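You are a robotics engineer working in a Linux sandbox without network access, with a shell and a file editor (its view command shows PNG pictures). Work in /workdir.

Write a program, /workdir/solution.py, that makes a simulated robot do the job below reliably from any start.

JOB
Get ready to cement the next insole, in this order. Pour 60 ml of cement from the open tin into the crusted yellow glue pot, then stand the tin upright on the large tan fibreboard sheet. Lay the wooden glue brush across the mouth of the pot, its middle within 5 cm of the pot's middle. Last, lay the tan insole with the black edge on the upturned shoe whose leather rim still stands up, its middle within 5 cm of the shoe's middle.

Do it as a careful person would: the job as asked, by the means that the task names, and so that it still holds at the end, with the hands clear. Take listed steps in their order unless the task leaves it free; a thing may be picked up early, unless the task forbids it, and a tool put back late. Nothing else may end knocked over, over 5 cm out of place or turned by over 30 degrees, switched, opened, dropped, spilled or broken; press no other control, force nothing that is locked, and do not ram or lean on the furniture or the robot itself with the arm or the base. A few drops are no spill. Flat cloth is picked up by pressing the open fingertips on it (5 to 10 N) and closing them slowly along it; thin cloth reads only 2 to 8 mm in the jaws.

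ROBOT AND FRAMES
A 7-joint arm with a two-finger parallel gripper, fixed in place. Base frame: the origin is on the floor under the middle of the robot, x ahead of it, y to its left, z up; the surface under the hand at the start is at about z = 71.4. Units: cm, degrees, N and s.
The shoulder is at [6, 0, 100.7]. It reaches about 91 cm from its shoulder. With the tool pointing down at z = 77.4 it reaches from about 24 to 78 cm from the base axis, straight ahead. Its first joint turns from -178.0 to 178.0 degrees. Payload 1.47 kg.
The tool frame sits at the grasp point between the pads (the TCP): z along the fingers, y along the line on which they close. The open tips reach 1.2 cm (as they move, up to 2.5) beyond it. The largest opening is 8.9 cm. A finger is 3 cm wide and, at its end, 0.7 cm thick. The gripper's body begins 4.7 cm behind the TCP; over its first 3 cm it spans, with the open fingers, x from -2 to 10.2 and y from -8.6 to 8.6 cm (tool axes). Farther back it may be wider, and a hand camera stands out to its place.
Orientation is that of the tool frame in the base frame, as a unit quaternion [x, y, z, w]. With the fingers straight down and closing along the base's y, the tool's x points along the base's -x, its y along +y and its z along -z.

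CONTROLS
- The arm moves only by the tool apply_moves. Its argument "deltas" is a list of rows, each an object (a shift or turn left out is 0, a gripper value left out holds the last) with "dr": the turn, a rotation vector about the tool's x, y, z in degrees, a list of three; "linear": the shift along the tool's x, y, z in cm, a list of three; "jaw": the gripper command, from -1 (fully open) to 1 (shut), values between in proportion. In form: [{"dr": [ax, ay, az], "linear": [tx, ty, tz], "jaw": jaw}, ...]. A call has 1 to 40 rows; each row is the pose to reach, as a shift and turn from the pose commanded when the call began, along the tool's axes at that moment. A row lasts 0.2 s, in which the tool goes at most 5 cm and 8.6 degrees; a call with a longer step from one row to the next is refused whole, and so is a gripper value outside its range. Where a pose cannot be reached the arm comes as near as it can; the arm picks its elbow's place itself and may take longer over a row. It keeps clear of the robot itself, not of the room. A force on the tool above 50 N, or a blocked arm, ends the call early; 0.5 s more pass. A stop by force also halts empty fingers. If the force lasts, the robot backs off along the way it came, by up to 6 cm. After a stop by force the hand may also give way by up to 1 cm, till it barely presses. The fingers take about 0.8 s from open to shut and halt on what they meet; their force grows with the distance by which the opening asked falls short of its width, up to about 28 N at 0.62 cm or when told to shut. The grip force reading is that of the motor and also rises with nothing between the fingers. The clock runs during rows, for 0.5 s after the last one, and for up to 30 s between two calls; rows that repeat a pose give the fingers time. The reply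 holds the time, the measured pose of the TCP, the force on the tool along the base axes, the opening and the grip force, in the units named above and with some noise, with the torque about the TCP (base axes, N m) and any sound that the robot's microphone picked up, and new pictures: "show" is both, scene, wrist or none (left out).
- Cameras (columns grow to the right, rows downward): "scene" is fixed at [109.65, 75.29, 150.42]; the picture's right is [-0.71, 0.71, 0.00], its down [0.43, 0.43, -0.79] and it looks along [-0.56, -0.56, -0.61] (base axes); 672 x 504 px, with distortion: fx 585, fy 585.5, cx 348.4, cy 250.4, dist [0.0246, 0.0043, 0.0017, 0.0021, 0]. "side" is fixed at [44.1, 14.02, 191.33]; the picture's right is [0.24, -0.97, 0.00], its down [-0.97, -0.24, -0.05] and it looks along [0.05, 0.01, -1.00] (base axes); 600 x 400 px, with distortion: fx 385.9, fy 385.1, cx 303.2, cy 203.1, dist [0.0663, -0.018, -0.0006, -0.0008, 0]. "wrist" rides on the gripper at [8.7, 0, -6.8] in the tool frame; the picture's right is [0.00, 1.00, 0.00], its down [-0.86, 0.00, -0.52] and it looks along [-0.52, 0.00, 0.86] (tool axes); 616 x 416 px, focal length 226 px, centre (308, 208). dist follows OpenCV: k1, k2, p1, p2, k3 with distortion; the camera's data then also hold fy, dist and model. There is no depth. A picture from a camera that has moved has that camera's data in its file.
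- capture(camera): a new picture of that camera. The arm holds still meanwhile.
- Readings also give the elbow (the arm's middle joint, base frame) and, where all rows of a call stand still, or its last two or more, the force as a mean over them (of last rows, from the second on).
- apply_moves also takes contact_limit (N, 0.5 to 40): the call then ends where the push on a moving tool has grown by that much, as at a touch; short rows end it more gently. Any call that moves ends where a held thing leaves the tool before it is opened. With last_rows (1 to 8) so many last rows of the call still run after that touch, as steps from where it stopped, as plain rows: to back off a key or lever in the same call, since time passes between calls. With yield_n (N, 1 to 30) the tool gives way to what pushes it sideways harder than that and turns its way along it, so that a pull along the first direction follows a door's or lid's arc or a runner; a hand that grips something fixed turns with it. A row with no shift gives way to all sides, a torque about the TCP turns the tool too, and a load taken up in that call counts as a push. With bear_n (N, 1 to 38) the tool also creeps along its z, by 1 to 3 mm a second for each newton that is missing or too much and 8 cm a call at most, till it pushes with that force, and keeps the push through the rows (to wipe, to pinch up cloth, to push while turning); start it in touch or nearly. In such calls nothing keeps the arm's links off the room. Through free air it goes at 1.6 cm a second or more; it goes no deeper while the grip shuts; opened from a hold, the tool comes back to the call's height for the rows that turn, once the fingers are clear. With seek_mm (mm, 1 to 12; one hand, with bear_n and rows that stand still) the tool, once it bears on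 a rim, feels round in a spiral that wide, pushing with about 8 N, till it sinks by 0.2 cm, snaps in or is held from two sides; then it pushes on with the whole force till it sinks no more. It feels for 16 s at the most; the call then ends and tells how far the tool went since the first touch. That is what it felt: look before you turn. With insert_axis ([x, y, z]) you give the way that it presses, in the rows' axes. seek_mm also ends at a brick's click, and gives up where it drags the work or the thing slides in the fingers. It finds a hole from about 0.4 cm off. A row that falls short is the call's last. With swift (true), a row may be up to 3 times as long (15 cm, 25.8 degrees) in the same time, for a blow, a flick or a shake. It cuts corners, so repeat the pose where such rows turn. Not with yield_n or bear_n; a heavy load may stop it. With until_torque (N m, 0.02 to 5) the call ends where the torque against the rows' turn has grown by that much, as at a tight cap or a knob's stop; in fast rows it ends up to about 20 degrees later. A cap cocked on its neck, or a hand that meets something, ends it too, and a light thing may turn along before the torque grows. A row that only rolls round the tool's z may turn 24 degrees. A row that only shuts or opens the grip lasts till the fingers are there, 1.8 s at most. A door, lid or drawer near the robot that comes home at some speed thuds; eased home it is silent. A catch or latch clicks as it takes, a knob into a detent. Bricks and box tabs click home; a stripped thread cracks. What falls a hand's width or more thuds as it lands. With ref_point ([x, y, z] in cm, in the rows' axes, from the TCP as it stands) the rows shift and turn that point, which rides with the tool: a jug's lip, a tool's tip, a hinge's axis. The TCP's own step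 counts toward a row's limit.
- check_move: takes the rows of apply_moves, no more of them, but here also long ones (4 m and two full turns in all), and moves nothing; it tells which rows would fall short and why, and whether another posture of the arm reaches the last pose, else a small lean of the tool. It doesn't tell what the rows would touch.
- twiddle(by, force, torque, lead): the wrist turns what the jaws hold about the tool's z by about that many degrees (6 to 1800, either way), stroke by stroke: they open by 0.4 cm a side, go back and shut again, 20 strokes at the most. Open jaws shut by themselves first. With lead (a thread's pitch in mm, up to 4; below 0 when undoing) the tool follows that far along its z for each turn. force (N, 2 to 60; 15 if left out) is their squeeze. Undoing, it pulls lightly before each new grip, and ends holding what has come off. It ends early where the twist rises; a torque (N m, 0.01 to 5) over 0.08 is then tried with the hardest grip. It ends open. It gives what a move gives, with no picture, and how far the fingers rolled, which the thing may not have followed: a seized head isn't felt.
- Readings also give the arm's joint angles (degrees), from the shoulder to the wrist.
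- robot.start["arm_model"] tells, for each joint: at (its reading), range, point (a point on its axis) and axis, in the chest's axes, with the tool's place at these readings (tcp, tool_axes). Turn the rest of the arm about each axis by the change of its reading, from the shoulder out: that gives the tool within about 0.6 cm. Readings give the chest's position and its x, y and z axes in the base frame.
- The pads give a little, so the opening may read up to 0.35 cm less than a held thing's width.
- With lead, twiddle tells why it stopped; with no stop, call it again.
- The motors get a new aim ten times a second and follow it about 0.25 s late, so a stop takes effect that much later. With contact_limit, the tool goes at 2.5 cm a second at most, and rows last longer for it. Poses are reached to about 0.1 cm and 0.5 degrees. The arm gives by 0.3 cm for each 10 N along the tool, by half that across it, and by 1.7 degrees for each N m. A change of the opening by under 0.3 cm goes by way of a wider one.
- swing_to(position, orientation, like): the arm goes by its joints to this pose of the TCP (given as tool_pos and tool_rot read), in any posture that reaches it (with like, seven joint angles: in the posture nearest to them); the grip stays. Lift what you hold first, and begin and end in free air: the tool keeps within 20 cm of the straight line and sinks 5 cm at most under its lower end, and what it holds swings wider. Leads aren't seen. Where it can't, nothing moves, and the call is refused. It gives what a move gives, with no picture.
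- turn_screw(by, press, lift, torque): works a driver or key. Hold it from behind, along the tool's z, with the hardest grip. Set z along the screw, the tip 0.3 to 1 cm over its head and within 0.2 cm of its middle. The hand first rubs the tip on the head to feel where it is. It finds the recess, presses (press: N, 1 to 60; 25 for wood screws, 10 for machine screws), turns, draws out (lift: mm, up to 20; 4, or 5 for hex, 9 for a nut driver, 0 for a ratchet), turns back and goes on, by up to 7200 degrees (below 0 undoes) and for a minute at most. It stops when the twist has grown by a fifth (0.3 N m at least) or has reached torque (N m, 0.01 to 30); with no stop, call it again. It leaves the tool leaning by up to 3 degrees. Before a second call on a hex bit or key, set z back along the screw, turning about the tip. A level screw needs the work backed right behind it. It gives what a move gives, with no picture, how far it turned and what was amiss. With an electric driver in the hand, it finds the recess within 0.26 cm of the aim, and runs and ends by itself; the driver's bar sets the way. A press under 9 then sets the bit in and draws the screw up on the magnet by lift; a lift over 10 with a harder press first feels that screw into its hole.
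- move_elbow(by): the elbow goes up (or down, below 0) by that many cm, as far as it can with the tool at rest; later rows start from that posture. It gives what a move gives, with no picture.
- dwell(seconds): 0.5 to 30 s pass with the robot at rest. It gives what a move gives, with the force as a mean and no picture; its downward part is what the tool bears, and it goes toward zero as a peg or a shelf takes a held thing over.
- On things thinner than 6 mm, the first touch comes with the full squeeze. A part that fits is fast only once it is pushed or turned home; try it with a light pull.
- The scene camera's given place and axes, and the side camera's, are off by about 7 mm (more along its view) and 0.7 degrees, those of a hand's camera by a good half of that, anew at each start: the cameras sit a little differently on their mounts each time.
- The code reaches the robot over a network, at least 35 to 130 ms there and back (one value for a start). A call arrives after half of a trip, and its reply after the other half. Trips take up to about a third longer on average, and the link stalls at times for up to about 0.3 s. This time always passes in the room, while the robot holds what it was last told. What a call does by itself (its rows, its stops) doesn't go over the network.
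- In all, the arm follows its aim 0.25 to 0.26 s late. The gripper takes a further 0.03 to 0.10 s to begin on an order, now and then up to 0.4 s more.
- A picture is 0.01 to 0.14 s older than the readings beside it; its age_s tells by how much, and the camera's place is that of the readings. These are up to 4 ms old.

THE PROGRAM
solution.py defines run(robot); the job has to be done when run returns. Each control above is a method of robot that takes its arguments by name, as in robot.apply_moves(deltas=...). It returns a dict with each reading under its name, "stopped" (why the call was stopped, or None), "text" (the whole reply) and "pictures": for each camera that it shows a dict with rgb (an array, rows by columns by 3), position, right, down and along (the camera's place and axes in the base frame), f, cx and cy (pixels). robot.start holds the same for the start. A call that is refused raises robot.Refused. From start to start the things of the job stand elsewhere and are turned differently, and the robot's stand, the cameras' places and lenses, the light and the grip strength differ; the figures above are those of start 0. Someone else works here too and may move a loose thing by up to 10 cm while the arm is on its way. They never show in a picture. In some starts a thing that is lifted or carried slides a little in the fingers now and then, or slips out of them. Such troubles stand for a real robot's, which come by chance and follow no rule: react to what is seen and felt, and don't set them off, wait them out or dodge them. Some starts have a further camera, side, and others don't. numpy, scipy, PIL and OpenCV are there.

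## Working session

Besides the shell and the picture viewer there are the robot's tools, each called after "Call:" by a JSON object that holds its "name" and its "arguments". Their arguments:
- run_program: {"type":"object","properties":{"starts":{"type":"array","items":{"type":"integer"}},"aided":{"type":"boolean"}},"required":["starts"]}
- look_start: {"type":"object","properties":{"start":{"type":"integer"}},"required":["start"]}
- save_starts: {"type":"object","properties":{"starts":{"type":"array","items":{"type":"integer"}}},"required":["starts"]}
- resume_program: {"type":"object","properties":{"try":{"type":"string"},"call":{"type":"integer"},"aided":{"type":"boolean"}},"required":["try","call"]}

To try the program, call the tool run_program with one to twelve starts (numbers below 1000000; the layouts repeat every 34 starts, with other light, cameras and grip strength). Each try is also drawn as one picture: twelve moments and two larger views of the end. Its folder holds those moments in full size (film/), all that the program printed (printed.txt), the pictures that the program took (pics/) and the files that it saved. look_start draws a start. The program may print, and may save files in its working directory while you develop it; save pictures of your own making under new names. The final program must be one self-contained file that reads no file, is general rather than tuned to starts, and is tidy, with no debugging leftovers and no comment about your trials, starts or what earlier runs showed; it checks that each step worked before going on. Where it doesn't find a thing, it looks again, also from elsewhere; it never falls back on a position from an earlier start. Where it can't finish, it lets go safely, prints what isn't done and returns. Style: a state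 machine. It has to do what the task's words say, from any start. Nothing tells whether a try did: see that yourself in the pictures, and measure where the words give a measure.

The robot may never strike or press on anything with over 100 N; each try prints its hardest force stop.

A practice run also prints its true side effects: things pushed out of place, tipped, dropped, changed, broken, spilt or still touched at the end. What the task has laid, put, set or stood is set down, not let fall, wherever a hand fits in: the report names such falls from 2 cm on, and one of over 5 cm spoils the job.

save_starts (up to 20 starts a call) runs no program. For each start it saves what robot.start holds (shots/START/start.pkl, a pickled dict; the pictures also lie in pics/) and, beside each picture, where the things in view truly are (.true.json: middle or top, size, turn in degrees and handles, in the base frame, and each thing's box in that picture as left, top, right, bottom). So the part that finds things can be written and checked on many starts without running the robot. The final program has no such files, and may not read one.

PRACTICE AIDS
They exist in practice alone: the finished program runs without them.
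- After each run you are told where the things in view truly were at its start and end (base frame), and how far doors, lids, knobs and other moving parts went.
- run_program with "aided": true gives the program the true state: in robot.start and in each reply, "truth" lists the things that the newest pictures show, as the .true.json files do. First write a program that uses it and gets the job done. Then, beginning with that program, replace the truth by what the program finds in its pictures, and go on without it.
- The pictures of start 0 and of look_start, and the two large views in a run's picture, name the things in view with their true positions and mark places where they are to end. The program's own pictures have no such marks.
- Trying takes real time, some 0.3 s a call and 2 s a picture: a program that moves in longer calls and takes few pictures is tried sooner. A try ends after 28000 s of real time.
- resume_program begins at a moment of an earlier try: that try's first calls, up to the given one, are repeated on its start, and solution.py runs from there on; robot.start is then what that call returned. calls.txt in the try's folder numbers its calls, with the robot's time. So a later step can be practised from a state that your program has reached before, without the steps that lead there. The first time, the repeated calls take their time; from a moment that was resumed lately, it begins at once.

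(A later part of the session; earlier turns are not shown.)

View /workdir/runs/035_start5016/film.png

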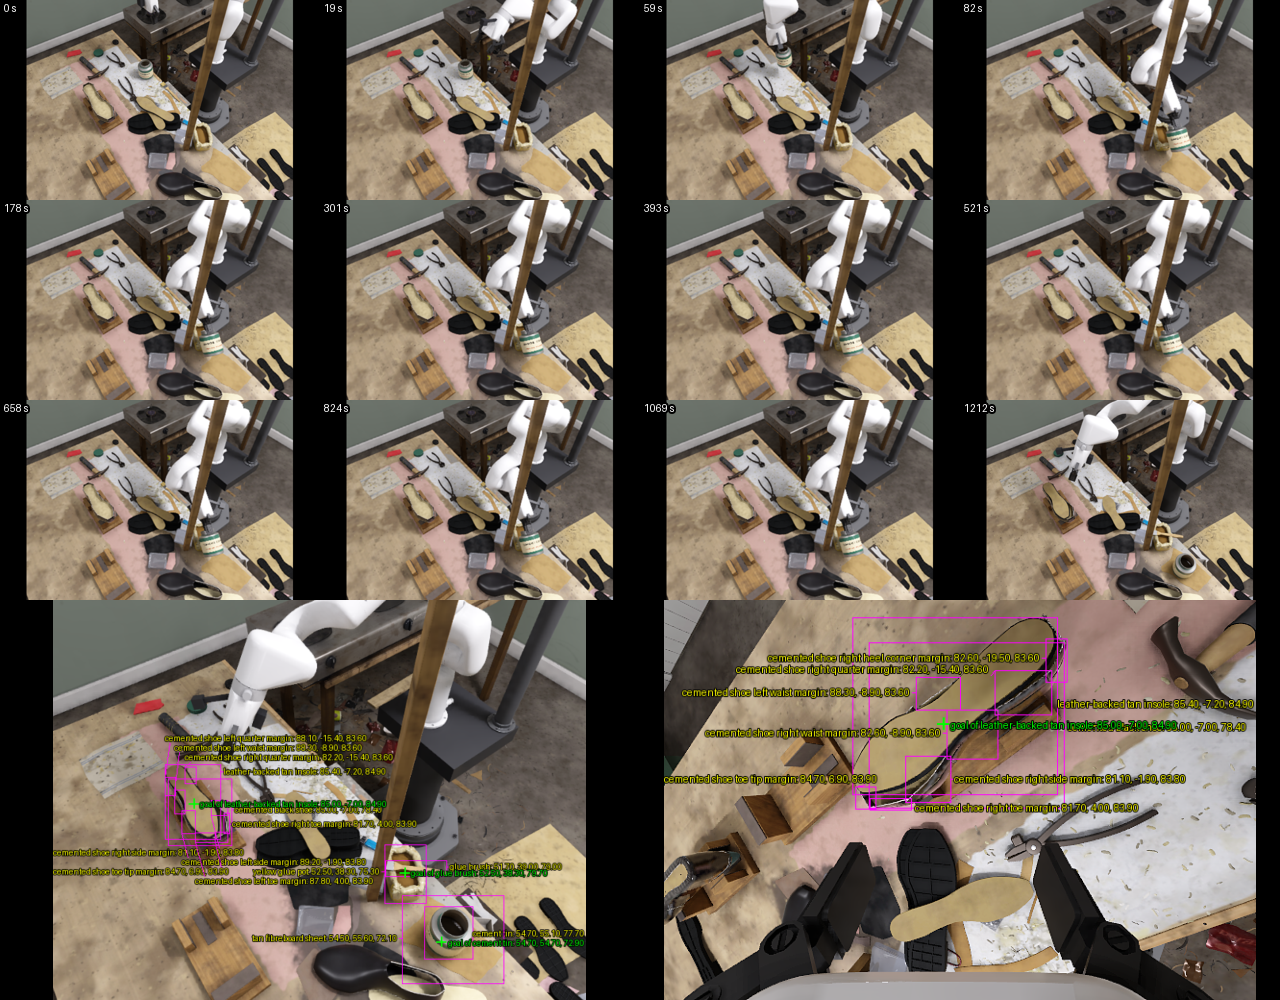

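View /workdir/runs/035_start5010/film.png

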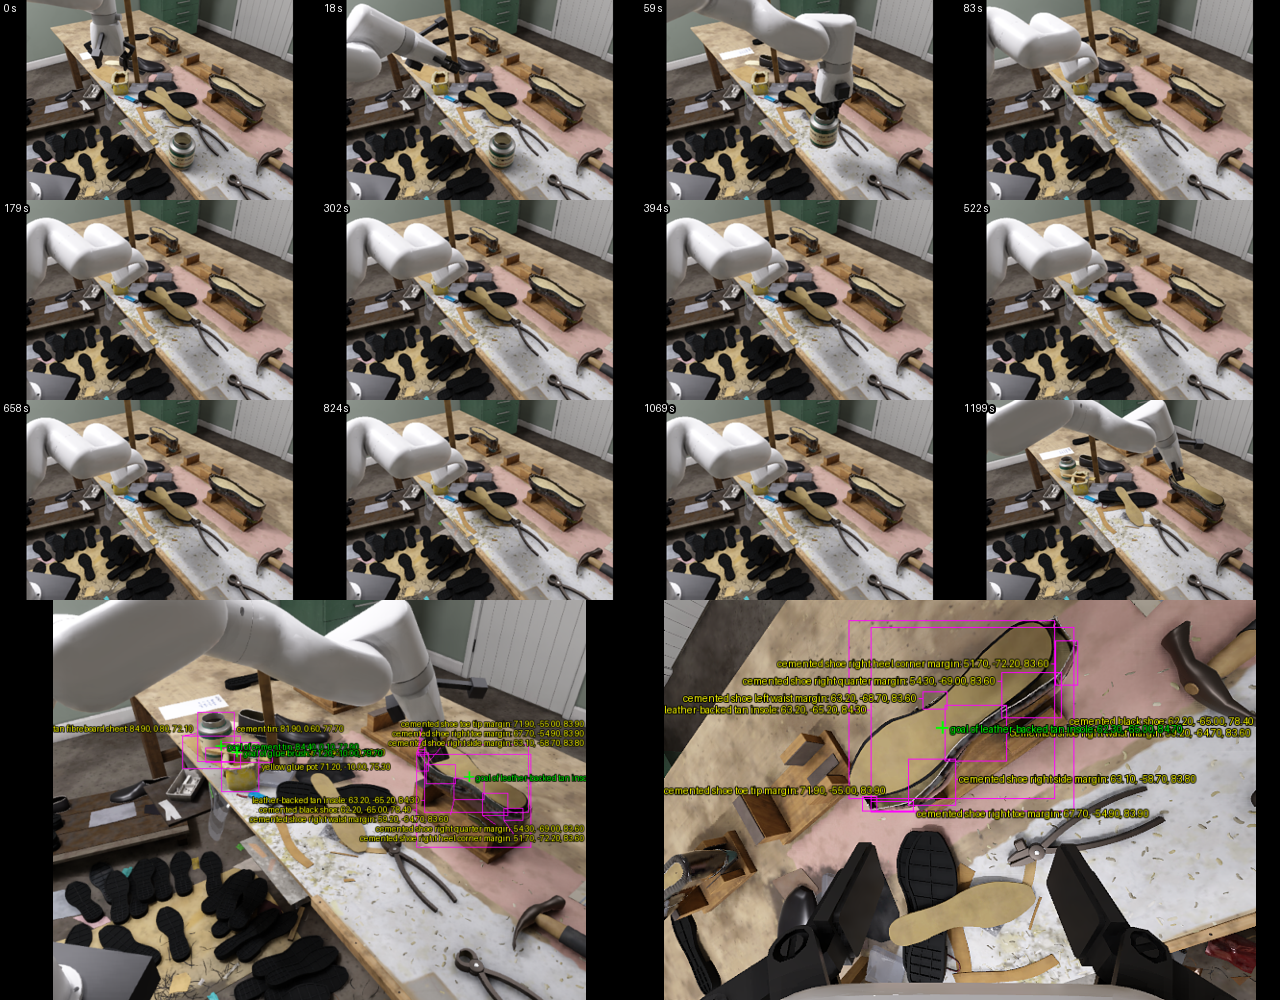

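```bash
cd /workdir && for d in runs/035_*; do cmp -s solution.py $d/solution.py && echo -n "same " || echo -n "DIFF "; done; echo; python3 -m py_compile solution.py && echo compiles; grep -nE "^(import|from) " solution.py; echo ---; grep -nEi "open\(|imread|imwrite|np\.load|np\.save|pickle|truth|debug|trial|earlier run|start [0-9]|TODO" solution.py; echo ---; grep -n "print(" solution.py; sed -n 1,25p solution.py | cut -c1-160
```

```text
same same same same same same same same same same same same 
compiles
6:import contextlib
7:import itertools
8:from collections import Counter
9:from types import SimpleNamespace as Thing
11:import cv2
12:import numpy as np
13:from scipy.optimize import least_squares
14:from scipy.spatial.distance import cdist
15:from scipy.spatial.transform import Rotation
---
---
795:                print(f"{state}: {trouble}")
817:        print(f"Done; about {self.poured:.0f} ml were poured.")
823:        print("Not done: " + "; ".join(self.to_do.values()) + ".")
"""Pour cement into the glue pot, stand the tin on the fibreboard sheet, lay the
brush across the pot and lay the insole on the upturned shoe.

Lengths are in cm, angles in degrees and forces in N, all in the base frame.
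"""
import contextlib
import itertools
from collections import Counter
from types import SimpleNamespace as Thing

import cv2
import numpy as np
from scipy.optimize import least_squares
from scipy.spatial.distance import cdist
from scipy.spatial.transform import Rotation

UP = np.array([0.0, 0.0, 1.0])


class Trouble(Exception):
    """A step did not work out; the message tells what was seen or felt."""


class Slipped(Trouble):
    """The thing that was being carried has left the fingers."""
```

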